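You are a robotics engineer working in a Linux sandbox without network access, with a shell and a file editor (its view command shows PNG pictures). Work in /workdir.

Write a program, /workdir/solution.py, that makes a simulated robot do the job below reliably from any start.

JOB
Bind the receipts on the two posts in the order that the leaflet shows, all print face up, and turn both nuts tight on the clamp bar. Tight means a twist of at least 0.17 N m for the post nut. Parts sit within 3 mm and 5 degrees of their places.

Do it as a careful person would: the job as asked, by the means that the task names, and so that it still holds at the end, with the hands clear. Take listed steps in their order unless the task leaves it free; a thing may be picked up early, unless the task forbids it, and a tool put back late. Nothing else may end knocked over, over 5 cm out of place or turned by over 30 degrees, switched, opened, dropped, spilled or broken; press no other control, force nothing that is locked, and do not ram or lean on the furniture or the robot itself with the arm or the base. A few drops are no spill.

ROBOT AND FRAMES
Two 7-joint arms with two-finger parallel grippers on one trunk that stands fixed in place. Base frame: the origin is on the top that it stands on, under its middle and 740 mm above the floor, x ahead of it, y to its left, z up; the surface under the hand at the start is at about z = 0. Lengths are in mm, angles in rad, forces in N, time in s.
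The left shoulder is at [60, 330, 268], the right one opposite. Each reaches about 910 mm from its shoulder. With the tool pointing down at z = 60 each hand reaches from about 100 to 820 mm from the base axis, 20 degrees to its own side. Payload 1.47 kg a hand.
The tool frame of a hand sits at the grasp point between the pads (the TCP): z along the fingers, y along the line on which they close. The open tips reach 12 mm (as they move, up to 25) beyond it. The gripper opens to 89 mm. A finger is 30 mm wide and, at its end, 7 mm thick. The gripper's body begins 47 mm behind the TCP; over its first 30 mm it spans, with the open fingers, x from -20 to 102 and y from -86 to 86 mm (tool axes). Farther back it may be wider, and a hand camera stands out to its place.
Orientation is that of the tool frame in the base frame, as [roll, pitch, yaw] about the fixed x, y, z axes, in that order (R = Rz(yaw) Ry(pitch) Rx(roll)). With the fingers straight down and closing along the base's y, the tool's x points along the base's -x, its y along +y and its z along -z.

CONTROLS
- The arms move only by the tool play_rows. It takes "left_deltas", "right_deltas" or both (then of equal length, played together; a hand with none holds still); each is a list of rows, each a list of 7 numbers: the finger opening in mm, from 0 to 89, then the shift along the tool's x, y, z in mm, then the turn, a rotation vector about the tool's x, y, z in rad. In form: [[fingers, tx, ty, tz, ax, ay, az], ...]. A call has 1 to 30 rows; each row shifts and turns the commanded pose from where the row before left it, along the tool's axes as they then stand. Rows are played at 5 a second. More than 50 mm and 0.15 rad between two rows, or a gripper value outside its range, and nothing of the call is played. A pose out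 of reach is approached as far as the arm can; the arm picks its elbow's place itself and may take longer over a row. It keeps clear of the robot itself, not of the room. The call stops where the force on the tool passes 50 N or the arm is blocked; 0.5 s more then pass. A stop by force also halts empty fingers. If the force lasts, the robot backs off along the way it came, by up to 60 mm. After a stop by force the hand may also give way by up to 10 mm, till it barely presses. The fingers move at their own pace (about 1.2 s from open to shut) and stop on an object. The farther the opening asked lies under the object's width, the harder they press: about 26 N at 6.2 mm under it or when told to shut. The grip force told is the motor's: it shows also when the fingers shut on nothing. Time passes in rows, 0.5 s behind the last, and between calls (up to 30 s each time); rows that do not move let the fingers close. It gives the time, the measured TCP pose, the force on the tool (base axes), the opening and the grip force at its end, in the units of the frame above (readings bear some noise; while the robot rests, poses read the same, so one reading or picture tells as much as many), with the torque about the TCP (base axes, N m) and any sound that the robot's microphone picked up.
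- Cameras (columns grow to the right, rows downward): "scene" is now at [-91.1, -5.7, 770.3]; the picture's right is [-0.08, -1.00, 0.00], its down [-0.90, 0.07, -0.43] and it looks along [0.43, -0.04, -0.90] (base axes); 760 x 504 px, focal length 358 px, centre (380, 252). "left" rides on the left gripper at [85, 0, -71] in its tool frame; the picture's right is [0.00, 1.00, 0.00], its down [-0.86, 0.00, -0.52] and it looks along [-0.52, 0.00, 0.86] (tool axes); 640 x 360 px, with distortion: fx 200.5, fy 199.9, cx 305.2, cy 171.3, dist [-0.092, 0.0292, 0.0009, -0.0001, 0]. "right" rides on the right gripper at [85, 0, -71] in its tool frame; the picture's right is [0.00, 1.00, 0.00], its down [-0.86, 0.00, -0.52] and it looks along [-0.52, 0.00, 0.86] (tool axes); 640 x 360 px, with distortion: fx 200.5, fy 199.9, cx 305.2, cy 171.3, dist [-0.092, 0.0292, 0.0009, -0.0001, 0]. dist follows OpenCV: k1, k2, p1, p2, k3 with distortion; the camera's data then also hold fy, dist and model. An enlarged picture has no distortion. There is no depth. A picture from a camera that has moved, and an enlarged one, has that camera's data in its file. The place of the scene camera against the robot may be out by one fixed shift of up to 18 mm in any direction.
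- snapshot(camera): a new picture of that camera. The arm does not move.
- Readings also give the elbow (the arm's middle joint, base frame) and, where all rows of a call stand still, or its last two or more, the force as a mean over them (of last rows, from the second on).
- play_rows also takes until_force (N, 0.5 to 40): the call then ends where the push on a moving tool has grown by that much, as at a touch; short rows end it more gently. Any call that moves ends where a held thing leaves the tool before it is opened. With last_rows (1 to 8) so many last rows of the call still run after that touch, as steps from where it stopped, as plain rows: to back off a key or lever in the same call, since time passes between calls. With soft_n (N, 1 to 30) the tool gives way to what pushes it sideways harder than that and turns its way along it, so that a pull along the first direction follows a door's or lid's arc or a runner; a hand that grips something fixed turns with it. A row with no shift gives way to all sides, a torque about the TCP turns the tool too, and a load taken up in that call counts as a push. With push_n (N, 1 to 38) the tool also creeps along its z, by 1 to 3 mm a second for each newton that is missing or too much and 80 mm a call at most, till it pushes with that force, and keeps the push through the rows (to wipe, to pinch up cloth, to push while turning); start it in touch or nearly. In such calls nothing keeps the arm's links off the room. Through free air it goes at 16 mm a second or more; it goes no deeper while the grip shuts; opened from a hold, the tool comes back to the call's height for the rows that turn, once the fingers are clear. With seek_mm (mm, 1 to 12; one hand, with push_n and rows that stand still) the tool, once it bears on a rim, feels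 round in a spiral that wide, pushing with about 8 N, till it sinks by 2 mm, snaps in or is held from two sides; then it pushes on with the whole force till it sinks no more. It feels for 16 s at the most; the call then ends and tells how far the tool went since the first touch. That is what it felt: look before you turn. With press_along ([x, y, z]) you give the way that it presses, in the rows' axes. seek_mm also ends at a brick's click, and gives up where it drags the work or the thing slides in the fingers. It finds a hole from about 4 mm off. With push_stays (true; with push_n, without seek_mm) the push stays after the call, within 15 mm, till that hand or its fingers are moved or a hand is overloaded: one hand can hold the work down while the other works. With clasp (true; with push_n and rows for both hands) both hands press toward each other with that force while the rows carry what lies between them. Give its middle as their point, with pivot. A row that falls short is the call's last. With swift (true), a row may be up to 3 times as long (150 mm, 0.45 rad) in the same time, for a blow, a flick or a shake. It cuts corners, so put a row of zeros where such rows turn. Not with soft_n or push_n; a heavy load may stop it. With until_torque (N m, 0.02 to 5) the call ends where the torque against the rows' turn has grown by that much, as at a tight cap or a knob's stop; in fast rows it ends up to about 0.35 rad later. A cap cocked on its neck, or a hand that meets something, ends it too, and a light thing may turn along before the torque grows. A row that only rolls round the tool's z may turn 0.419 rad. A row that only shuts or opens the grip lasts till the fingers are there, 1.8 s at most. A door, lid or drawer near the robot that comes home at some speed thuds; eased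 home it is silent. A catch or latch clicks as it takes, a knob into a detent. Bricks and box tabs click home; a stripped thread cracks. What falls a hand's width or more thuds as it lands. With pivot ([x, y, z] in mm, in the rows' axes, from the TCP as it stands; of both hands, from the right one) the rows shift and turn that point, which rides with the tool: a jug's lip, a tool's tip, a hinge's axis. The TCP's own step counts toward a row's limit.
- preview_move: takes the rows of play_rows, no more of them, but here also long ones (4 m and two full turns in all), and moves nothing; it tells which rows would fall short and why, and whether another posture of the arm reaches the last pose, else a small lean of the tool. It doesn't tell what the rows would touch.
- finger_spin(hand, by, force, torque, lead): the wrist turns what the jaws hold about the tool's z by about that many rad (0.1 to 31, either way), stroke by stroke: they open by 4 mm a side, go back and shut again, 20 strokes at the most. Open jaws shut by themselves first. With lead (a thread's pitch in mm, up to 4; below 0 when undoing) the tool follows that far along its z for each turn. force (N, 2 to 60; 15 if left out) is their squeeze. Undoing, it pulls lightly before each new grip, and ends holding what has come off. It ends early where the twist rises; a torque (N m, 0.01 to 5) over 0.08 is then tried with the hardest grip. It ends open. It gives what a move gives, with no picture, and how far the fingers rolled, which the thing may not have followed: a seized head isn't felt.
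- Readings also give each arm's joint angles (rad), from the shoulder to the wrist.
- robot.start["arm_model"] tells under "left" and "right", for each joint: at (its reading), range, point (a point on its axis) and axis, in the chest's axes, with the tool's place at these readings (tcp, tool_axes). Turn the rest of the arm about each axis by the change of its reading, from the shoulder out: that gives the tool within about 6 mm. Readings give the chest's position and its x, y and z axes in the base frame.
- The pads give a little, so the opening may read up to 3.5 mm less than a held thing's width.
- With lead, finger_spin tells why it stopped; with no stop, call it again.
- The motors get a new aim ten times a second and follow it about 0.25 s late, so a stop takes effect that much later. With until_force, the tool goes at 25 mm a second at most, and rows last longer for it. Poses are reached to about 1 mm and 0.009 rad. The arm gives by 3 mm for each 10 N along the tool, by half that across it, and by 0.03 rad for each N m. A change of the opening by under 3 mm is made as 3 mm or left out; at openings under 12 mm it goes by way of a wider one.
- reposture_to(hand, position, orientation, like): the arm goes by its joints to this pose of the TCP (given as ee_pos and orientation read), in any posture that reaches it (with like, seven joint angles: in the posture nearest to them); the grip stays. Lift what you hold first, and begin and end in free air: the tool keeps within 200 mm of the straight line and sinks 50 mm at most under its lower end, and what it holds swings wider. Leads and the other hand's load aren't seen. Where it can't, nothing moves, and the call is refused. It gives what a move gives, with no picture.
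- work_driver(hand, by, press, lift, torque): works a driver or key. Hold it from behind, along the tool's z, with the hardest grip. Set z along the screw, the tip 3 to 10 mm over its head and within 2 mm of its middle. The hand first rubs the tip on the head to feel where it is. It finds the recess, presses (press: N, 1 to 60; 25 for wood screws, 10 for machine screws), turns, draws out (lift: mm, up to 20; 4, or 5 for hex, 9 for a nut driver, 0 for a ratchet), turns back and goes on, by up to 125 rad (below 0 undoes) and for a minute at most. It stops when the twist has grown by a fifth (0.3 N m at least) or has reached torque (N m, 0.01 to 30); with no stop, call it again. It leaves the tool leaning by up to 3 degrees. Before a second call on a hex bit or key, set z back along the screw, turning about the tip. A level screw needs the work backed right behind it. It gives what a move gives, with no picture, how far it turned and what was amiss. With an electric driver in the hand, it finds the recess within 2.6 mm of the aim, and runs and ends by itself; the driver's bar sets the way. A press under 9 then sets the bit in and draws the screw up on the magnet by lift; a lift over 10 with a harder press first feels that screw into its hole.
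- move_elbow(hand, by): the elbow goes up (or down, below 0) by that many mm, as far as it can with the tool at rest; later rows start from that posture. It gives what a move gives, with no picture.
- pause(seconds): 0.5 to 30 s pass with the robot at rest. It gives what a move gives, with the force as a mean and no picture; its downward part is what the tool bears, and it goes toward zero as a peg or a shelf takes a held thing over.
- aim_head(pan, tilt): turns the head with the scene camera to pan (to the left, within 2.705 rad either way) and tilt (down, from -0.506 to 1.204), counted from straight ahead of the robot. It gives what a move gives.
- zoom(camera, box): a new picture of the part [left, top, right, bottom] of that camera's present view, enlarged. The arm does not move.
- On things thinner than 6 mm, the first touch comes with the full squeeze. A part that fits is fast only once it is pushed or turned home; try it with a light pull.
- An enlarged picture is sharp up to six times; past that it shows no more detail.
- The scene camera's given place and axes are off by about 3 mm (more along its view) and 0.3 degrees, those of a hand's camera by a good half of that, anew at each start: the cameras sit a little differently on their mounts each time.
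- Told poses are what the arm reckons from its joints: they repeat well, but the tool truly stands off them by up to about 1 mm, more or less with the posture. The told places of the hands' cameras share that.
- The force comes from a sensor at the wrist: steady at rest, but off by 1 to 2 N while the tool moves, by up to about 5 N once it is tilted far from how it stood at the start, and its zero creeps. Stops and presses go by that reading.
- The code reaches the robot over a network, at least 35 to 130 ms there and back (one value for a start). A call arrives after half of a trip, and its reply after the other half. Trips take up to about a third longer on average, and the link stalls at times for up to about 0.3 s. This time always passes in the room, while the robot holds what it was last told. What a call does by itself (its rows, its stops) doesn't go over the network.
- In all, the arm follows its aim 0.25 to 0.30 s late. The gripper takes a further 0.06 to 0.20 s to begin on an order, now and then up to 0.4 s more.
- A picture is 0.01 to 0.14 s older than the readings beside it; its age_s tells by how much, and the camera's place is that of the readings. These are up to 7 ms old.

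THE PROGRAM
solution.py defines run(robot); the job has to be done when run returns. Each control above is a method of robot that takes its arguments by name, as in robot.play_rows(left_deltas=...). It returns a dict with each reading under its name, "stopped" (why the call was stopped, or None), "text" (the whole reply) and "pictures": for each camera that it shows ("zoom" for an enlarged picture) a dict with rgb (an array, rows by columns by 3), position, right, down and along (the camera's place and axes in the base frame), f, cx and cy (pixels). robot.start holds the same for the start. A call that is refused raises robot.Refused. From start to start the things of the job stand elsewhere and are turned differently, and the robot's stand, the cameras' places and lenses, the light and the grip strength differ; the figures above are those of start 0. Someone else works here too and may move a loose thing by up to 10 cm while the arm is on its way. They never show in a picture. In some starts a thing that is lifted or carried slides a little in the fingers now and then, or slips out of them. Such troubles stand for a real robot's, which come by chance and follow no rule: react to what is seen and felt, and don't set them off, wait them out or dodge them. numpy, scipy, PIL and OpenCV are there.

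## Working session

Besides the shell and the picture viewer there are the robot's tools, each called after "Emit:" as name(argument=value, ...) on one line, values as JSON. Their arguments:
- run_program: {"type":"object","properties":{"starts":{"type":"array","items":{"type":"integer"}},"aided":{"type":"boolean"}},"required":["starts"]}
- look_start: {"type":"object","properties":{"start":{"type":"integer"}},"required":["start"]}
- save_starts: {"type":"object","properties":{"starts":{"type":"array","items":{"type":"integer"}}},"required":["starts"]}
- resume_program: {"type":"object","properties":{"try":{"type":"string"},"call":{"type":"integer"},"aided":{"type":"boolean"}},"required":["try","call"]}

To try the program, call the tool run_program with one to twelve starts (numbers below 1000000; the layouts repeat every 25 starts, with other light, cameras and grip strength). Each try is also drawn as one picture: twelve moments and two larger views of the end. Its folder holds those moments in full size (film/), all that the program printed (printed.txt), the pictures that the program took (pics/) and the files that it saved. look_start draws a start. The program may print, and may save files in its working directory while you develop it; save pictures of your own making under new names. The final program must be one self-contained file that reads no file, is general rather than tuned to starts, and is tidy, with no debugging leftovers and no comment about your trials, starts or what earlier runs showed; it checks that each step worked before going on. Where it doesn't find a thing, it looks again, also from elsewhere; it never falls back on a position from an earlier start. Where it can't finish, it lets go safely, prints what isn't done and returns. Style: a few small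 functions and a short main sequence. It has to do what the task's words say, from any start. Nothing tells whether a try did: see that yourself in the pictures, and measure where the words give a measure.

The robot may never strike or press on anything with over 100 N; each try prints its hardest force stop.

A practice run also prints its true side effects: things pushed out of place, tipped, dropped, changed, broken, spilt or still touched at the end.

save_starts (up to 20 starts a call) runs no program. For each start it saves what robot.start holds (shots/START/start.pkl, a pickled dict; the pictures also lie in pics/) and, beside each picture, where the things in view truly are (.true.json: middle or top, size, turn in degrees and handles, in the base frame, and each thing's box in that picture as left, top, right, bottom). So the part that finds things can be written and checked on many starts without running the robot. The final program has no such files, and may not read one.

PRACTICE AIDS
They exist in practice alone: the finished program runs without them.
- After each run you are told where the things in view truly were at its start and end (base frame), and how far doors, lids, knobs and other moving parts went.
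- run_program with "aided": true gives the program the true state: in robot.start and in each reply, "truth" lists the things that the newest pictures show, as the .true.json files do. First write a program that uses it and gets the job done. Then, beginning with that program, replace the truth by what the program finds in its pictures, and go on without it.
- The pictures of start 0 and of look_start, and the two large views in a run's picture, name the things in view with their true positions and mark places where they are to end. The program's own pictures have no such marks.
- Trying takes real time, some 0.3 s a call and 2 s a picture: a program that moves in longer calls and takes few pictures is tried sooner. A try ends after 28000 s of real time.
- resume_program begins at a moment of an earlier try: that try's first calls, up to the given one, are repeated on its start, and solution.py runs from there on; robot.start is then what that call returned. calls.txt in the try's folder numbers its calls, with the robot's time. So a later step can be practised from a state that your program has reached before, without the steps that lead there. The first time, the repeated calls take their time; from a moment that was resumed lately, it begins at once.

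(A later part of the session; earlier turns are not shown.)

Emit:
run_program(starts=[100,103,112,121,114,118,101,104,105,109,115,122])

```text
start 100: the program ran to its end; ended at 1454 s after 1117 calls; force stops 0; side effects: none; picture: runs/037_start100/film.png
truly, at the start (base frame, mm): binder back middle [305.0, -68.0, 44.0], turned 91.0 degrees; receipt wad middle [306.0, 291.0, 6.0], turned -82.0 degrees; tab divider middle [309.0, -259.0, 13.0], turned -88.0 degrees; receipt wad middle [133.0, 201.0, 6.0], turned -93.0 degrees; tab divider middle [479.0, -254.0, 13.0], turned -88.0 degrees; receipt wad middle [443.0, 196.0, 6.0], turned -85.0 degrees; tab divider middle [224.0, -261.0, 13.0], turned -88.0 degrees; receipt wad middle [140.0, -77.0, 6.0], turned -158.0 degrees; tab divider middle [394.0, -256.0, 13.0], turned -88.0 degrees; binder cover middle [449.0, -15.0, 11.0], turned -107.0 degrees; clamp bar middle [377.0, 24.0, 5.0], turned -91.0 degrees; post nut middle [40.0, -223.0, 8.0], turned 110.0 degrees; post nut middle [308.0, 115.0, 8.0], turned 137.0 degrees; rubber band carton middle [532.0, 290.0, 13.0], turned -93.0 degrees; index tab carton middle [598.0, 250.0, 20.0], turned -86.0 degrees; leaflet middle [632.0, -50.0, 133.0], turned -92.0 degrees
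truly, at the end (base frame, mm): binder back middle [304.0, -63.0, 44.0], turned 81.0 degrees; receipt wad middle [303.0, -69.0, 15.0], turned 81.0 degrees; tab divider middle [305.0, -62.0, 22.0], turned 81.0 degrees; receipt wad middle [304.0, -69.0, 28.0], turned 81.0 degrees; tab divider middle [304.0, -62.0, 35.0], turned 81.0 degrees; receipt wad middle [304.0, -69.0, 42.0], turned 81.0 degrees; tab divider middle [304.0, -62.0, 48.0], turned 82.0 degrees; receipt wad middle [304.0, -69.0, 55.0], turned 81.0 degrees; tab divider middle [305.0, -63.0, 62.0], turned 81.0 degrees; binder cover middle [303.0, -70.0, 64.0], turned 81.0 degrees; clamp bar middle [288.0, -67.0, 70.0], turned -99.0 degrees; post nut middle [282.0, -107.0, 82.0], turned -95.0 degrees; post nut middle [294.0, -27.0, 82.0], turned -94.0 degrees; ribbon cassette middle [230.0, 480.0, 16.0], turned -90.0 degrees; print head middle [305.0, 455.0, 6.0], turned -90.0 degrees; printer body middle [330.0, 620.0, 34.0], turned -90.0 degrees
Setback: the right hand was stopped on its way
Setback: the yellow wad does not lie in its seat
Setback: the right hand was stopped on its way
Setback: the right hand was stopped on its way
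Setback: the nut does not lie in its seat
Setback: the nut does not lie in its seat
Done: the receipts are bound and both nuts are tight.
end: robot time 1454, calls 1117, cpu 80

start 103: the program ran to its end; ended at 1066 s after 807 calls; force stops 0; side effects: none; picture: runs/037_start103/film.png
truly, at the start (base frame, mm): binder back middle [69.0, -188.0, 44.0], turned 94.0 degrees; receipt wad middle [373.0, 245.0, 6.0], turned -61.0 degrees; tab divider middle [279.0, -286.0, 13.0], turned -77.0 degrees; receipt wad middle [78.0, 177.0, 6.0], turned -106.0 degrees; tab divider middle [444.0, -247.0, 13.0], turned -77.0 degrees; receipt wad middle [477.0, 160.0, 6.0], turned -89.0 degrees; tab divider middle [196.0, -305.0, 13.0], turned -77.0 degrees; receipt wad middle [272.0, 105.0, 6.0], turned -158.0 degrees; tab divider middle [362.0, -266.0, 13.0], turned -77.0 degrees; binder cover middle [275.0, -328.0, 15.0], turned 165.0 degrees; clamp bar middle [350.0, 2.0, 5.0], turned 4.0 degrees; post nut middle [262.0, -45.0, 8.0], turned 35.0 degrees; post nut middle [224.0, -127.0, 8.0], turned -94.0 degrees; leaflet middle [631.0, -23.0, 133.0], turned -89.0 degrees; cover rest middle [475.0, -40.0, 6.0], turned -90.0 degrees; divider rest middle [319.0, -269.0, 6.0], turned -77.0 degrees
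truly, at the end (base frame, mm): binder back middle [343.0, -91.0, 44.0], turned -134.0 degrees; receipt wad middle [346.0, -87.0, 15.0], turned -133.0 degrees; tab divider middle [342.0, -92.0, 22.0], turned -133.0 degrees; receipt wad middle [347.0, -87.0, 28.0], turned -133.0 degrees; tab divider middle [342.0, -91.0, 35.0], turned -134.0 degrees; receipt wad middle [347.0, -87.0, 42.0], turned -133.0 degrees; tab divider middle [342.0, -91.0, 48.0], turned -133.0 degrees; receipt wad middle [347.0, -86.0, 55.0], turned -133.0 degrees; tab divider middle [342.0, -92.0, 62.0], turned -133.0 degrees; binder cover middle [347.0, -87.0, 64.0], turned -133.0 degrees; clamp bar middle [358.0, -97.0, 70.0], turned -133.0 degrees; post nut middle [386.0, -68.0, 82.0], turned 173.0 degrees; post nut middle [330.0, -126.0, 82.0], turned 90.0 degrees; ribbon cassette middle [230.0, 480.0, 16.0], turned -90.0 degrees; print head middle [305.0, 455.0, 6.0], turned -90.0 degrees; printer body middle [330.0, 620.0, 34.0], turned -90.0 degrees
Done: the receipts are bound and both nuts are tight.
end: robot time 1066, calls 807, cpu 57

start 112: the program ran to its end; ended at 1863 s after 3768 calls; force stops 0; side effects: none; picture: runs/037_start112/film.png
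truly, at the start (base frame, mm): binder back middle [317.0, -342.0, 44.0], turned -85.0 degrees; receipt wad middle [390.0, -122.0, 6.0], turned -92.0 degrees; tab divider middle [169.0, -552.0, 13.0], turned -111.0 degrees; receipt wad middle [111.0, -149.0, 6.0], turned 86.0 degrees; tab divider middle [328.0, -613.0, 13.0], turned -111.0 degrees; receipt wad middle [473.0, -134.0, 6.0], turned 88.0 degrees; tab divider middle [90.0, -521.0, 13.0], turned -111.0 degrees; receipt wad middle [231.0, -105.0, 6.0], turned -61.0 degrees; tab divider middle [248.0, -582.0, 13.0], turned -111.0 degrees; binder cover middle [161.0, -476.0, 15.0], turned -26.0 degrees; clamp bar middle [401.0, -309.0, 5.0], turned -88.0 degrees; post nut middle [155.0, -330.0, 8.0], turned 178.0 degrees; post nut middle [225.0, -309.0, 8.0], turned 95.0 degrees; divider rest middle [212.0, -561.0, 6.0], turned -111.0 degrees; thumb nut middle [230.0, 35.0, 8.0], turned -90.0 degrees; thumb nut middle [230.0, 95.0, 8.0], turned -90.0 degrees
truly, at the end (base frame, mm): binder back middle [347.0, 18.0, 44.0], turned -1.0 degrees; receipt wad middle [340.0, 18.0, 15.0], turned -2.0 degrees; tab divider middle [349.0, 18.0, 22.0], turned -1.0 degrees; receipt wad middle [340.0, 18.0, 29.0], turned -1.0 degrees; tab divider middle [347.0, 19.0, 35.0], turned -1.0 degrees; receipt wad middle [340.0, 18.0, 42.0], turned -1.0 degrees; tab divider middle [347.0, 18.0, 49.0], turned -1.0 degrees; receipt wad middle [340.0, 18.0, 56.0], turned -1.0 degrees; tab divider middle [347.0, 18.0, 62.0], turned -1.0 degrees; binder cover middle [340.0, 18.0, 65.0], turned -1.0 degrees; clamp bar middle [341.0, 33.0, 71.0], turned 178.0 degrees; post nut middle [155.0, -330.0, 8.0], turned 178.0 degrees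; post nut middle [301.0, 35.0, 83.0], turned 175.0 degrees; platen roller middle [239.0, 490.0, 19.0], turned -90.0 degrees; divider rest middle [212.0, -561.0, 6.0], turned -111.0 degrees; roller rest middle [240.0, 490.0, 11.0], turned -90.0 degrees
Setback: the white wad slipped out
Setback: the red divider does not lie in its seat
Setback: the right hand was stopped on its way
Setback: the cover is not in the hand as it should be
Setback: no hand reaches the nut
Setback: no hand reaches the nut
Setback: no hand reaches the nut
Setback: no hand reaches the nut
Setback: no hand reaches the nut
Setback: no hand reaches the nut
Not done: no hand reaches the nut. Still to do: nut, the last tightening.
end: robot time 1850, calls 3768, cpu 333

start 121: the program ran to its end; ended at 825 s after 603 calls; force stops 0; side effects: none; picture: runs/037_start121/film.png
truly, at the start (base frame, mm): binder back middle [216.0, -320.0, 44.0], turned -68.0 degrees; receipt wad middle [344.0, -84.0, 6.0], turned -84.0 degrees; tab divider middle [169.0, -539.0, 13.0], turned -87.0 degrees; receipt wad middle [66.0, -198.0, 6.0], turned -178.0 degrees; tab divider middle [339.0, -531.0, 13.0], turned -87.0 degrees; receipt wad middle [434.0, -105.0, 6.0], turned -94.0 degrees; tab divider middle [84.0, -543.0, 13.0], turned -87.0 degrees; receipt wad middle [201.0, -54.0, 6.0], turned -74.0 degrees; tab divider middle [254.0, -535.0, 13.0], turned -87.0 degrees; binder cover middle [272.0, -569.0, 15.0], turned 155.0 degrees; clamp bar middle [326.0, -313.0, 5.0], turned -94.0 degrees; post nut middle [377.0, -385.0, 8.0], turned -38.0 degrees; post nut middle [254.0, -162.0, 8.0], turned 175.0 degrees; index tab carton middle [548.0, 0.0, 20.0], turned -86.0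 degrees; rubber band carton middle [482.0, 40.0, 13.0], turned -93.0 degrees; label carton middle [632.0, -5.0, 55.0], turned -92.0 degrees
truly, at the end (base frame, mm): binder back middle [317.0, 55.0, 44.0], turned 2.0 degrees; receipt wad middle [312.0, 56.0, 15.0], turned 2.0 degrees; tab divider middle [318.0, 56.0, 22.0], turned 2.0 degrees; receipt wad middle [311.0, 55.0, 29.0], turned 1.0 degrees; tab divider middle [319.0, 56.0, 35.0], turned 3.0 degrees; receipt wad middle [312.0, 56.0, 42.0], turned 2.0 degrees; tab divider middle [280.0, 113.0, 19.0], turned -2.0 degrees; receipt wad middle [201.0, -54.0, 6.0], turned -74.0 degrees; tab divider middle [254.0, -538.0, 13.0], turned -87.0 degrees; binder cover middle [264.0, -213.0, 2.0], turned -157.0 degrees; clamp bar middle [326.0, -313.0, 5.0], turned -93.0 degrees; post nut middle [377.0, -385.0, 8.0], turned -38.0 degrees; post nut middle [248.0, -144.0, 8.0], turned -95.0 degrees; platen roller middle [190.0, 540.0, 19.0], turned -90.0 degrees; divider rest middle [211.0, -530.0, 6.0], turned -87.0 degrees; roller rest middle [190.0, 540.0, 11.0], turned -90.0 degrees
Setback: the right hand was stopped on its way
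Setback: the right hand was stopped on its way
Setback: the right hand was stopped on its way
Setback: the orange divider could not be gripped
Setback: the orange divider could not be gripped
Setback: the orange divider could not be gripped
Setback: the orange divider could not be gripped
Not done: the orange divider could not be gripped. Still to do: orange divider, blue wad, purple divider, cover, clamp bar, nut, nut, the last tightening.
end: robot time 825, calls 603, cpu 151

start 114: the program ran to its end; ended at 1167 s after 820 calls; force stops 0; side effects: none; picture: runs/037_start114/film.png
truly, at the start (base frame, mm): binder back middle [234.0, -293.0, 44.0], turned 168.0 degrees; receipt wad middle [384.0, -5.0, 6.0], turned 94.0 degrees; tab divider middle [290.0, -472.0, 13.0], turned -105.0 degrees; receipt wad middle [239.0, 0.0, 6.0], turned -91.0 degrees; tab divider middle [454.0, -516.0, 13.0], turned -105.0 degrees; receipt wad middle [474.0, -53.0, 6.0], turned -95.0 degrees; tab divider middle [207.0, -450.0, 13.0], turned -105.0 degrees; receipt wad middle [1.0, -139.0, 6.0], turned -72.0 degrees; tab divider middle [372.0, -494.0, 13.0], turned -105.0 degrees; binder cover middle [262.0, 2.0, 14.0], turned 47.0 degrees; clamp bar middle [378.0, -185.0, 5.0], turned -114.0 degrees; post nut middle [353.0, -315.0, 8.0], turned -2.0 degrees; post nut middle [263.0, -203.0, 8.0], turned -30.0 degrees; rubber band carton middle [532.0, 90.0, 13.0], turned -93.0 degrees; index tab carton middle [598.0, 50.0, 20.0], turned -86.0 degrees; label carton middle [682.0, 45.0, 55.0], turned -92.0 degrees
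truly, at the end (base frame, mm): binder back middle [346.0, 99.0, 44.0], turned -8.0 degrees; receipt wad middle [340.0, 100.0, 15.0], turned -7.0 degrees; tab divider middle [347.0, 98.0, 21.0], turned -7.0 degrees; receipt wad middle [340.0, 99.0, 28.0], turned -7.0 degrees; tab divider middle [347.0, 99.0, 35.0], turned -7.0 degrees; receipt wad middle [339.0, 100.0, 42.0], turned -7.0 degrees; tab divider middle [347.0, 99.0, 48.0], turned -8.0 degrees; receipt wad middle [340.0, 100.0, 55.0], turned -7.0 degrees; tab divider middle [346.0, 99.0, 62.0], turned -7.0 degrees; binder cover middle [339.0, 100.0, 64.0], turned -7.0 degrees; clamp bar middle [341.0, 115.0, 70.0], turned 172.0 degrees; post nut middle [302.0, 120.0, 82.0], turned -149.0 degrees; post nut middle [381.0, 110.0, 82.0], turned 145.0 degrees; platen roller middle [239.0, 590.0, 19.0], turned -90.0 degrees; roller rest middle [240.0, 590.0, 11.0], turned -90.0 degrees; divider rest middle [333.0, -477.0, 6.0], turned -105.0 degrees
Setback: the nut does not lie in its seat
Setback: the binder has moved
Done: the receipts are bound and both nuts are tight.
end: robot time 1167, calls 820, cpu 61

start 118: the program ran to its end; ended at 1808 s after 1151 calls; force stops 1, the hardest at 50 N; side effects: none; picture: runs/037_start118/film.png
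truly, at the start (base frame, mm): binder back middle [325.0, -52.0, 44.0], turned 138.0 degrees; receipt wad middle [329.0, 87.0, 6.0], turned -4.0 degrees; tab divider middle [270.0, -238.0, 13.0], turned -91.0 degrees; receipt wad middle [177.0, 202.0, 6.0], turned 52.0 degrees; tab divider middle [440.0, -242.0, 13.0], turned -92.0 degrees; receipt wad middle [460.0, 102.0, 6.0], turned -80.0 degrees; tab divider middle [185.0, -236.0, 13.0], turned -91.0 degrees; receipt wad middle [319.0, 236.0, 6.0], turned 64.0 degrees; tab divider middle [355.0, -240.0, 13.0], turned -91.0 degrees; binder cover middle [480.0, -325.0, 11.0], turned 96.0 degrees; clamp bar middle [130.0, -3.0, 5.0], turned 72.0 degrees; post nut middle [196.0, 52.0, 8.0], turned 162.0 degrees; post nut middle [486.0, -135.0, 8.0], turned 10.0 degrees; cover rest middle [475.0, -40.0, 6.0], turned -90.0 degrees; leaflet middle [629.0, -28.0, 133.0], turned -89.0 degrees; divider rest middle [313.0, -232.0, 6.0], turned -91.0 degrees
truly, at the end (base frame, mm): binder back middle [321.0, -56.0, 44.0], turned 106.0 degrees; receipt wad middle [322.0, -61.0, 15.0], turned 106.0 degrees; tab divider middle [321.0, -56.0, 22.0], turned 106.0 degrees; receipt wad middle [322.0, -62.0, 29.0], turned 106.0 degrees; tab divider middle [320.0, -54.0, 35.0], turned 107.0 degrees; receipt wad middle [322.0, -61.0, 42.0], turned 107.0 degrees; tab divider middle [321.0, -55.0, 49.0], turned 107.0 degrees; receipt wad middle [323.0, -62.0, 56.0], turned 107.0 degrees; tab divider middle [321.0, -55.0, 62.0], turned 107.0 degrees; binder cover middle [323.0, -63.0, 65.0], turned 106.0 degrees; clamp bar middle [308.0, -67.0, 71.0], turned -73.0 degrees; post nut middle [192.0, 53.0, 8.0], turned 111.0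 degrees; post nut middle [319.0, -105.0, 83.0], turned -114.0 degrees; ribbon cassette middle [230.0, 480.0, 16.0], turned -90.0 degrees; thumb nut middle [230.0, 395.0, 8.0], turned -90.0 degrees; print head middle [305.0, 455.0, 6.0], turned -90.0 degrees
Setback: the right hand was stopped on its way
Setback: the cover could not be gripped
Setback: the yellow wad slipped out
Setback: the cover does not lie in its seat
Setback: the nut does not lie in its seat
Setback: the nut is not in the hand as it should be
Setback: the nut does not go onto the posts
Setback: the nut is not in the hand as it should be
Setback: the nut is not in the hand as it should be
Setback: the right hand was stopped on its way
Not done: the right hand was stopped on its way. Still to do: nut, nut, the last tightening.
end: robot time 1808, calls 1151, cpu 96

start 101: the program ran to its end; ended at 1353 s after 882 calls; force stops 0; side effects: none; picture: runs/037_start101/film.png
truly, at the start (base frame, mm): binder back middle [351.0, -122.0, 44.0], turned -85.0 degrees; receipt wad middle [388.0, 88.0, 6.0], turned -100.0 degrees; tab divider middle [279.0, -296.0, 13.0], turned -94.0 degrees; receipt wad middle [159.0, 152.0, 6.0], turned -178.0 degrees; tab divider middle [449.0, -306.0, 13.0], turned -94.0 degrees; receipt wad middle [484.0, 111.0, 6.0], turned -87.0 degrees; tab divider middle [194.0, -290.0, 13.0], turned -94.0 degrees; receipt wad middle [295.0, 155.0, 6.0], turned -100.0 degrees; tab divider middle [364.0, -301.0, 13.0], turned -94.0 degrees; binder cover middle [370.0, 40.0, 14.0], turned -19.0 degrees; clamp bar middle [221.0, -28.0, 5.0], turned -37.0 degrees; post nut middle [198.0, 71.0, 8.0], turned 76.0 degrees; post nut middle [258.0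, -115.0, 8.0], turned -63.0 degrees; leaflet middle [627.0, -107.0, 133.0], turned -90.0 degrees; divider rest middle [322.0, -291.0, 6.0], turned -94.0 degrees; index tab carton middle [598.0, 200.0, 20.0], turned -86.0 degrees
truly, at the end (base frame, mm): binder back middle [351.0, -122.0, 44.0], turned -84.0 degrees; receipt wad middle [351.0, -115.0, 15.0], turned -85.0 degrees; tab divider middle [352.0, -123.0, 22.0], turned -84.0 degrees; receipt wad middle [352.0, -115.0, 29.0], turned 96.0 degrees; tab divider middle [351.0, -109.0, 35.0], turned 96.0 degrees; receipt wad middle [279.0, -107.0, 12.0], turned 95.0 degrees; tab divider middle [194.0, -290.0, 13.0], turned -94.0 degrees; receipt wad middle [295.0, 155.0, 6.0], turned -100.0 degrees; tab divider middle [364.0, -301.0, 13.0], turned -94.0 degrees; binder cover middle [133.0, -109.0, 2.0], turned 158.0 degrees; clamp bar middle [220.0, -28.0, 5.0], turned -37.0 degrees; post nut middle [198.0, 71.0, 8.0], turned 76.0 degrees; post nut middle [213.0, -105.0, 8.0], turned -15.0 degrees; ribbon cassette middle [230.0, 430.0, 16.0], turned -90.0 degrees; printer body middle [330.0, 570.0, 34.0], turned -90.0 degrees; print head middle [305.0, 405.0, 6.0], turned -90.0 degrees
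DROP over [350.2 -116.6 125.1 y95.5 t0.2] #133
Setback: the yellow wad is not in the hand as it should be
Setback: the yellow wad could not be gripped
Setback: the yellow wad could not be gripped
DROP over [350.3 -114.6 119.3 y95.5 t1.2] #351
Setback: the green divider is not in the hand as it should be
Setback: the green divider is not to be seen
Setback: the right hand was stopped on its way
DROP transit [268.3 -113.5 149.3 y-4.0 t4.6] #464
Setback: the right hand was stopped on its way
Setback: the green divider slipped out
DROP over [351.9 -115.4 124.4 y-84.7 t0.4] #581
Setback: the pink wad is not in the hand as it should be
Setback: the pink wad could not be gripped
Setback: the pink wad does not lie in its seat
Setback: the pink wad could not be gripped
Setback: the pink wad could not be gripped
Setback: the pink wad could not be gripped
Not done: the pink wad could not be gripped. Still to do: pink wad, orange divider, blue wad, purple divider, cover, clamp bar, nut, nut, the last tightening.
end: robot time 1353, calls 882, cpu 204

start 104: the program ran to its end; ended at 561 s after 424 calls; force stops 0; side effects: none; picture: runs/037_start104/film.png
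truly, at the start (base frame, mm): binder back middle [307.0, -63.0, 44.0], turned -93.0 degrees; receipt wad middle [141.0, 9.0, 6.0], turned 94.0 degrees; tab divider middle [253.0, -237.0, 13.0], turned -87.0 degrees; receipt wad middle [196.0, 177.0, 6.0], turned -56.0 degrees; tab divider middle [423.0, -229.0, 13.0], turned -87.0 degrees; receipt wad middle [478.0, 101.0, 6.0], turned -87.0 degrees; tab divider middle [168.0, -241.0, 13.0], turned -87.0 degrees; receipt wad middle [311.0, 140.0, 6.0], turned -82.0 degrees; tab divider middle [338.0, -233.0, 13.0], turned -87.0 degrees; binder cover middle [403.0, 182.0, 9.0], turned 35.0 degrees; clamp bar middle [417.0, 98.0, 5.0], turned -89.0 degrees; post nut middle [208.0, -100.0, 8.0], turned 20.0 degrees; post nut middle [397.0, -82.0, 8.0], turned -35.0 degrees; divider rest middle [296.0, -228.0, 6.0], turned -87.0 degrees; leaflet middle [629.0, -40.0, 133.0], turned -90.0 degrees; cover rest middle [475.0, -40.0, 6.0], turned -90.0 degrees
truly, at the end (base frame, mm): binder back middle [306.0, -63.0, 44.0], turned -94.0 degrees; receipt wad middle [306.0, -58.0, 15.0], turned -94.0 degrees; tab divider middle [305.0, -65.0, 22.0], turned -94.0 degrees; receipt wad middle [306.0, -58.0, 29.0], turned -94.0 degrees; tab divider middle [243.0, -116.0, 14.0], turned -85.0 degrees; receipt wad middle [478.0, 101.0, 6.0], turned -87.0 degrees; tab divider middle [168.0, -241.0, 13.0], turned -87.0 degrees; receipt wad middle [311.0, 140.0, 6.0], turned -82.0 degrees; tab divider middle [338.0, -233.0, 13.0], turned -87.0 degrees; binder cover middle [341.0, 298.0, 2.0], turned 23.0 degrees; clamp bar middle [404.0, 45.0, 5.0], turned -89.0 degrees; post nut middle [208.0, -101.0, 8.0], turned 20.0 degrees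; post nut middle [397.0, -82.0, 8.0], turned -35.0 degrees; ribbon cassette middle [230.0, 480.0, 16.0], turned -90.0 degrees; thumb nut middle [230.0, 395.0, 8.0], turned -90.0 degrees; print head middle [305.0, 455.0, 6.0], turned -90.0 degrees
Setback: the cover slipped out
DROP tips [308.2 -57.1 123.1 y87.1 t0.1] #88
DROP over [309.3 -57.2 122.2 y86.0 t0.4] #191
Setback: the green divider is not in the hand as it should be
Setback: the green divider slipped out
Setback: the green divider slipped out
DROP transit [218.6 -162.8 148.9 y122.5 t25.9] #302
Setback: the right hand was stopped on its way
Setback: the green divider could not be gripped
Setback: the green divider could not be gripped
Not done: the green divider could not be gripped. Still to do: green divider, pink wad, orange divider, blue wad, purple divider, cover, clamp bar, nut, nut, the last tightening.
end: robot time 561, calls 424, cpu 51

start 105: the program ran to its end; ended at 970 s after 659 calls; force stops 0; side effects: none; picture: runs/037_start105/film.png
truly, at the start (base frame, mm): binder back middle [304.0, -145.0, 44.0], turned -90.0 degrees; receipt wad middle [389.0, 108.0, 6.0], turned -98.0 degrees; tab divider middle [295.0, -347.0, 13.0], turned -95.0 degrees; receipt wad middle [187.0, 27.0, 6.0], turned 91.0 degrees; tab divider middle [465.0, -361.0, 13.0], turned -95.0 degrees; receipt wad middle [475.0, 55.0, 6.0], turned -96.0 degrees; tab divider middle [211.0, -341.0, 13.0], turned -95.0 degrees; receipt wad middle [270.0, 89.0, 6.0], turned -98.0 degrees; tab divider middle [380.0, -354.0, 13.0], turned -95.0 degrees; binder cover middle [464.0, -278.0, 13.0], turned 89.0 degrees; clamp bar middle [377.0, -44.0, 5.0], turned 97.0 degrees; post nut middle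 [220.0, -164.0, 8.0], turned -135.0 degrees; post nut middle [254.0, -26.0, 8.0], turned -102.0 degrees; divider rest middle [339.0, -344.0, 6.0], turned -95.0 degrees; cover rest middle [475.0, -140.0, 6.0], turned -90.0 degrees; leaflet middle [623.0, -155.0, 133.0], turned -90.0 degrees
truly, at the end (base frame, mm): binder back middle [309.0, -145.0, 44.0], turned -90.0 degrees; receipt wad middle [310.0, -139.0, 15.0], turned -90.0 degrees; tab divider middle [309.0, -146.0, 22.0], turned -90.0 degrees; receipt wad middle [310.0, -139.0, 29.0], turned -90.0 degrees; tab divider middle [253.0, -126.0, 6.0], turned -88.0 degrees; receipt wad middle [214.0, -158.0, 9.0], turned -90.0 degrees; tab divider middle [233.0, -164.0, 5.0], turned -90.0 degrees; receipt wad middle [270.0, 88.0, 6.0], turned -98.0 degrees; tab divider middle [380.0, -354.0, 13.0], turned -95.0 degrees; binder cover middle [118.0, -107.0, 2.0], turned -5.0 degrees; clamp bar middle [378.0, -44.0, 5.0], turned 97.0 degrees; post nut middle [155.0, -164.0, 8.0], turned -145.0 degrees; post nut middle [254.0, -26.0, 8.0], turned -102.0 degrees; printer body middle [330.0, 520.0, 34.0], turned -90.0 degrees; ribbon cassette middle [230.0, 380.0, 16.0], turned -90.0 degrees; platen roller middle [239.0, 690.0, 19.0], turned -90.0 degrees
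DROP over [303.0 -138.9 125.6 y-90.1 t0.4] #56
Setback: the white wad is not in the hand as it should be
DROP over [304.2 -139.1 125.8 y-89.6 t0.4] #91
Setback: the white wad is not in the hand as it should be
DROP tips [304.7 -138.8 108.3 y-89.8 t0.9] #181
DROP tips [304.6 -138.4 109.7 y-89.6 t0.6] #252
DROP over [304.2 -109.0 121.0 y-91.0 t14.1] #340
Setback: the orange divider is not in the hand as it should be
Setback: the orange divider could not be gripped
Setback: the orange divider is not to be seen
Setback: the orange divider does not go onto the posts
Setback: the orange divider is not to be seen
Setback: the orange divider is not to be seen
Not done: the orange divider is not to be seen. Still to do: orange divider, blue wad, purple divider, cover, clamp bar, nut, nut, the last tightening.
end: robot time 969, calls 659, cpu 254

start 109: the program ran to its end; ended at 879 s after 593 calls; force stops 0; side effects: none; picture: runs/037_start109/film.png
truly, at the start (base frame, mm): binder back middle [290.0, -52.0, 44.0], turned -91.0 degrees; receipt wad middle [387.0, 183.0, 6.0], turned 84.0 degrees; tab divider middle [276.0, -278.0, 13.0], turned -87.0 degrees; receipt wad middle [167.0, 142.0, 6.0], turned 95.0 degrees; tab divider middle [446.0, -270.0, 13.0], turned -87.0 degrees; receipt wad middle [477.0, 160.0, 6.0], turned -89.0 degrees; tab divider middle [191.0, -282.0, 13.0], turned -87.0 degrees; receipt wad middle [272.0, 228.0, 6.0], turned 112.0 degrees; tab divider middle [361.0, -274.0, 13.0], turned -87.0 degrees; binder cover middle [277.0, 236.0, 14.0], turned 61.0 degrees; clamp bar middle [451.0, 60.0, 5.0], turned -8.0 degrees; post nut middle [283.0, 69.0, 8.0], turned -39.0 degrees; post nut middle [157.0,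 -131.0, 8.0], turned -55.0 degrees; rubber band carton middle [532.0, 290.0, 13.0], turned -93.0 degrees; index tab carton middle [598.0, 250.0, 20.0], turned -86.0 degrees; leaflet middle [629.0, -40.0, 133.0], turned -90.0 degrees
truly, at the end (base frame, mm): binder back middle [292.0, -53.0, 44.0], turned -90.0 degrees; receipt wad middle [292.0, -47.0, 15.0], turned 90.0 degrees; tab divider middle [292.0, -54.0, 22.0], turned -90.0 degrees; receipt wad middle [292.0, -47.0, 29.0], turned -90.0 degrees; tab divider middle [221.0, -57.0, 3.0], turned -87.0 degrees; receipt wad middle [477.0, 160.0, 6.0], turned -89.0 degrees; tab divider middle [191.0, -282.0, 13.0], turned -87.0 degrees; receipt wad middle [272.0, 228.0, 6.0], turned 112.0 degrees; tab divider middle [361.0, -274.0, 13.0], turned -87.0 degrees; binder cover middle [170.0, -24.0, 2.0], turned 69.0 degrees; clamp bar middle [451.0, 60.0, 5.0], turned -8.0 degrees; post nut middle [283.0, 69.0, 8.0], turned -39.0 degrees; post nut middle [157.0, -131.0, 8.0], turned -55.0 degrees; ribbon cassette middle [230.0, 480.0, 16.0], turned -90.0 degrees; print head middle [305.0, 455.0, 6.0], turned -90.0 degrees; printer body middle [330.0, 620.0, 34.0], turned -90.0 degrees
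DROP over [289.5 -46.7 130.5 y88.5 t0.4] #56
Setback: the white wad is not in the hand as it should be
DROP over [290.5 -46.3 120.3 y88.7 t0.8] #130
Setback: the red divider is not in the hand as it should be
DROP transit [257.8 -30.2 148.8 y8.4 t1.2] #161
Setback: the right hand was stopped on its way
DROP over [291.1 -46.4 119.2 y88.5 t0.7] #283
Setback: the green divider is not in the hand as it should be
Setback: the green divider could not be gripped
Setback: the green divider could not be gripped
Setback: the green divider could not be gripped
Setback: the green divider could not be gripped
Setback: the green divider could not be gripped
Not done: the green divider could not be gripped. Still to do: green divider, pink wad, orange divider, blue wad, purple divider, cover, clamp bar, nut, nut, the last tightening.
end: robot time 879, calls 593, cpu 65

start 115: the program ran to its end; ended at 617 s after 360 calls; force stops 0; side effects: none; picture: runs/037_start115/film.png
truly, at the start (base frame, mm): binder back middle [323.0, -72.0, 44.0], turned -88.0 degrees; receipt wad middle [384.0, 121.0, 6.0], turned -95.0 degrees; tab divider middle [307.0, -252.0, 13.0], turned -90.0 degrees; receipt wad middle [229.0, -76.0, 6.0], turned 95.0 degrees; tab divider middle [477.0, -252.0, 13.0], turned -90.0 degrees; receipt wad middle [471.0, 105.0, 6.0], turned -99.0 degrees; tab divider middle [222.0, -252.0, 13.0], turned -90.0 degrees; receipt wad middle [269.0, 182.0, 6.0], turned -70.0 degrees; tab divider middle [392.0, -252.0, 13.0], turned -90.0 degrees; binder cover middle [256.0, 191.0, 14.0], turned 68.0 degrees; clamp bar middle [399.0, -93.0, 5.0], turned -76.0 degrees; post nut middle [155.0, -41.0, 8.0], turned -92.0 degrees; post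 nut middle [116.0, -141.0, 8.0], turned -90.0 degrees; cover rest middle [475.0, -40.0, 6.0], turned -90.0 degrees; divider rest middle [350.0, -245.0, 6.0], turned -90.0 degrees; leaflet middle [635.0, -34.0, 133.0], turned -91.0 degrees
truly, at the end (base frame, mm): binder back middle [301.0, 70.0, 49.0], turned 42.0 degrees; receipt wad middle [293.0, 70.0, 21.0], turned 42.0 degrees; tab divider middle [273.0, 99.0, 31.0], turned 85.0 degrees; receipt wad middle [235.0, -76.0, 6.0], turned 94.0 degrees; tab divider middle [477.0, -252.0, 13.0], turned -90.0 degrees; receipt wad middle [471.0, 105.0, 6.0], turned -99.0 degrees; tab divider middle [222.0, -252.0, 13.0], turned -90.0 degrees; receipt wad middle [268.0, 182.0, 6.0], turned -69.0 degrees; tab divider middle [392.0, -252.0, 13.0], turned -90.0 degrees; binder cover middle [141.0, 88.0, 2.0], turned 135.0 degrees; clamp bar middle [399.0, -93.0, 5.0], turned -76.0 degrees; post nut middle [155.0, -41.0, 8.0], turned -92.0 degrees; post nut middle [116.0, -141.0, 8.0], turned -90.0 degrees; ribbon cassette middle [230.0, 480.0, 16.0], turned -90.0 degrees; thumb nut middle [230.0, 395.0, 8.0], turned -90.0 degrees; print head middle [305.0, 455.0, 6.0], turned -90.0 degrees
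DROP transit [221.1 -99.9 150.1 y92.2 t0.2] #91
Setback: the right hand was stopped on its way
Setback: the red divider could not be gripped
Setback: the red divider does not lie in its seat
Setback: the right hand was stopped on its way
Setback: the red divider slipped out
Setback: the left hand was stopped on its way
Not done: the left hand was stopped on its way. Still to do: red divider, yellow wad, green divider, pink wad, orange divider, blue wad, purple divider, cover, clamp bar, nut, nut, the last tightening.
end: robot time 616, calls 360, cpu 220

start 122: the program ran to its end; ended at 659 s after 529 calls; force stops 0; side effects: none; picture: runs/037_start122/film.png
truly, at the start (base frame, mm): binder back middle [294.0, 33.0, 44.0], turned 101.0 degrees; receipt wad middle [340.0, 201.0, 6.0], turned -83.0 degrees; tab divider middle [239.0, -218.0, 13.0], turned -95.0 degrees; receipt wad middle [104.0, 147.0, 6.0], turned 115.0 degrees; tab divider middle [409.0, -232.0, 13.0], turned -95.0 degrees; receipt wad middle [434.0, 202.0, 6.0], turned -97.0 degrees; tab divider middle [155.0, -210.0, 13.0], turned -95.0 degrees; receipt wad middle [224.0, 252.0, 6.0], turned -86.0 degrees; tab divider middle [324.0, -225.0, 13.0], turned -95.0 degrees; binder cover middle [325.0, -290.0, 15.0], turned -145.0 degrees; clamp bar middle [365.0, -95.0, 5.0], turned 19.0 degrees; post nut middle [260.0, 157.0, 8.0], turned -85.0 degrees; post nut middle [83.0, -73.0, 8.0], turned 52.0 degrees; leaflet middle [584.0, 22.0, 133.0], turned -90.0 degrees; cover rest middle [425.0, 10.0, 6.0], turned -90.0 degrees; index tab carton middle [548.0, 300.0, 20.0], turned -86.0 degrees
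truly, at the end (base frame, mm): binder back middle [292.0, 30.0, 44.0], turned 101.0 degrees; receipt wad middle [294.0, 25.0, 15.0], turned 101.0 degrees; tab divider middle [292.0, 31.0, 22.0], turned 101.0 degrees; receipt wad middle [293.0, 24.0, 29.0], turned 101.0 degrees; tab divider middle [292.0, 31.0, 35.0], turned 101.0 degrees; receipt wad middle [293.0, 25.0, 42.0], turned 101.0 degrees; tab divider middle [294.0, 18.0, 49.0], turned -79.0 degrees; receipt wad middle [293.0, 24.0, 56.0], turned 101.0 degrees; tab divider middle [311.0, 34.0, 62.0], turned 104.0 degrees; binder cover middle [294.0, 25.0, 65.0], turned 101.0 degrees; clamp bar middle [277.0, 22.0, 70.0], turned 101.0 degrees; post nut middle [260.0, 157.0, 8.0], turned -85.0 degrees; post nut middle [83.0, -73.0, 8.0], turned 52.0 degrees; cover rest middle [425.0, 10.0, 6.0], turned -90.0 degrees; leaflet middle [584.0, 22.0, 133.0], turned -90.0 degrees; divider rest middle [283.0, -214.0, 6.0], turned -95.0 degrees
DROP over [295.0 18.5 119.7 y101.0 t14.4] #273
Setback: the orange divider is not in the hand as it should be
DROP tips [292.8 24.3 112.4 y-79.0 t0.8] #348
DROP over [293.4 25.7 117.9 y-79.5 t0.4] #377
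Setback: the purple divider is not in the hand as it should be
DROP over [277.7 20.9 127.8 y100.8 t0.1] #449
Setback: the clamp bar is not in the hand as it should be
Setback: the clamp bar does not lie in its seat
end: robot time 658, calls 529, cpu 55
```

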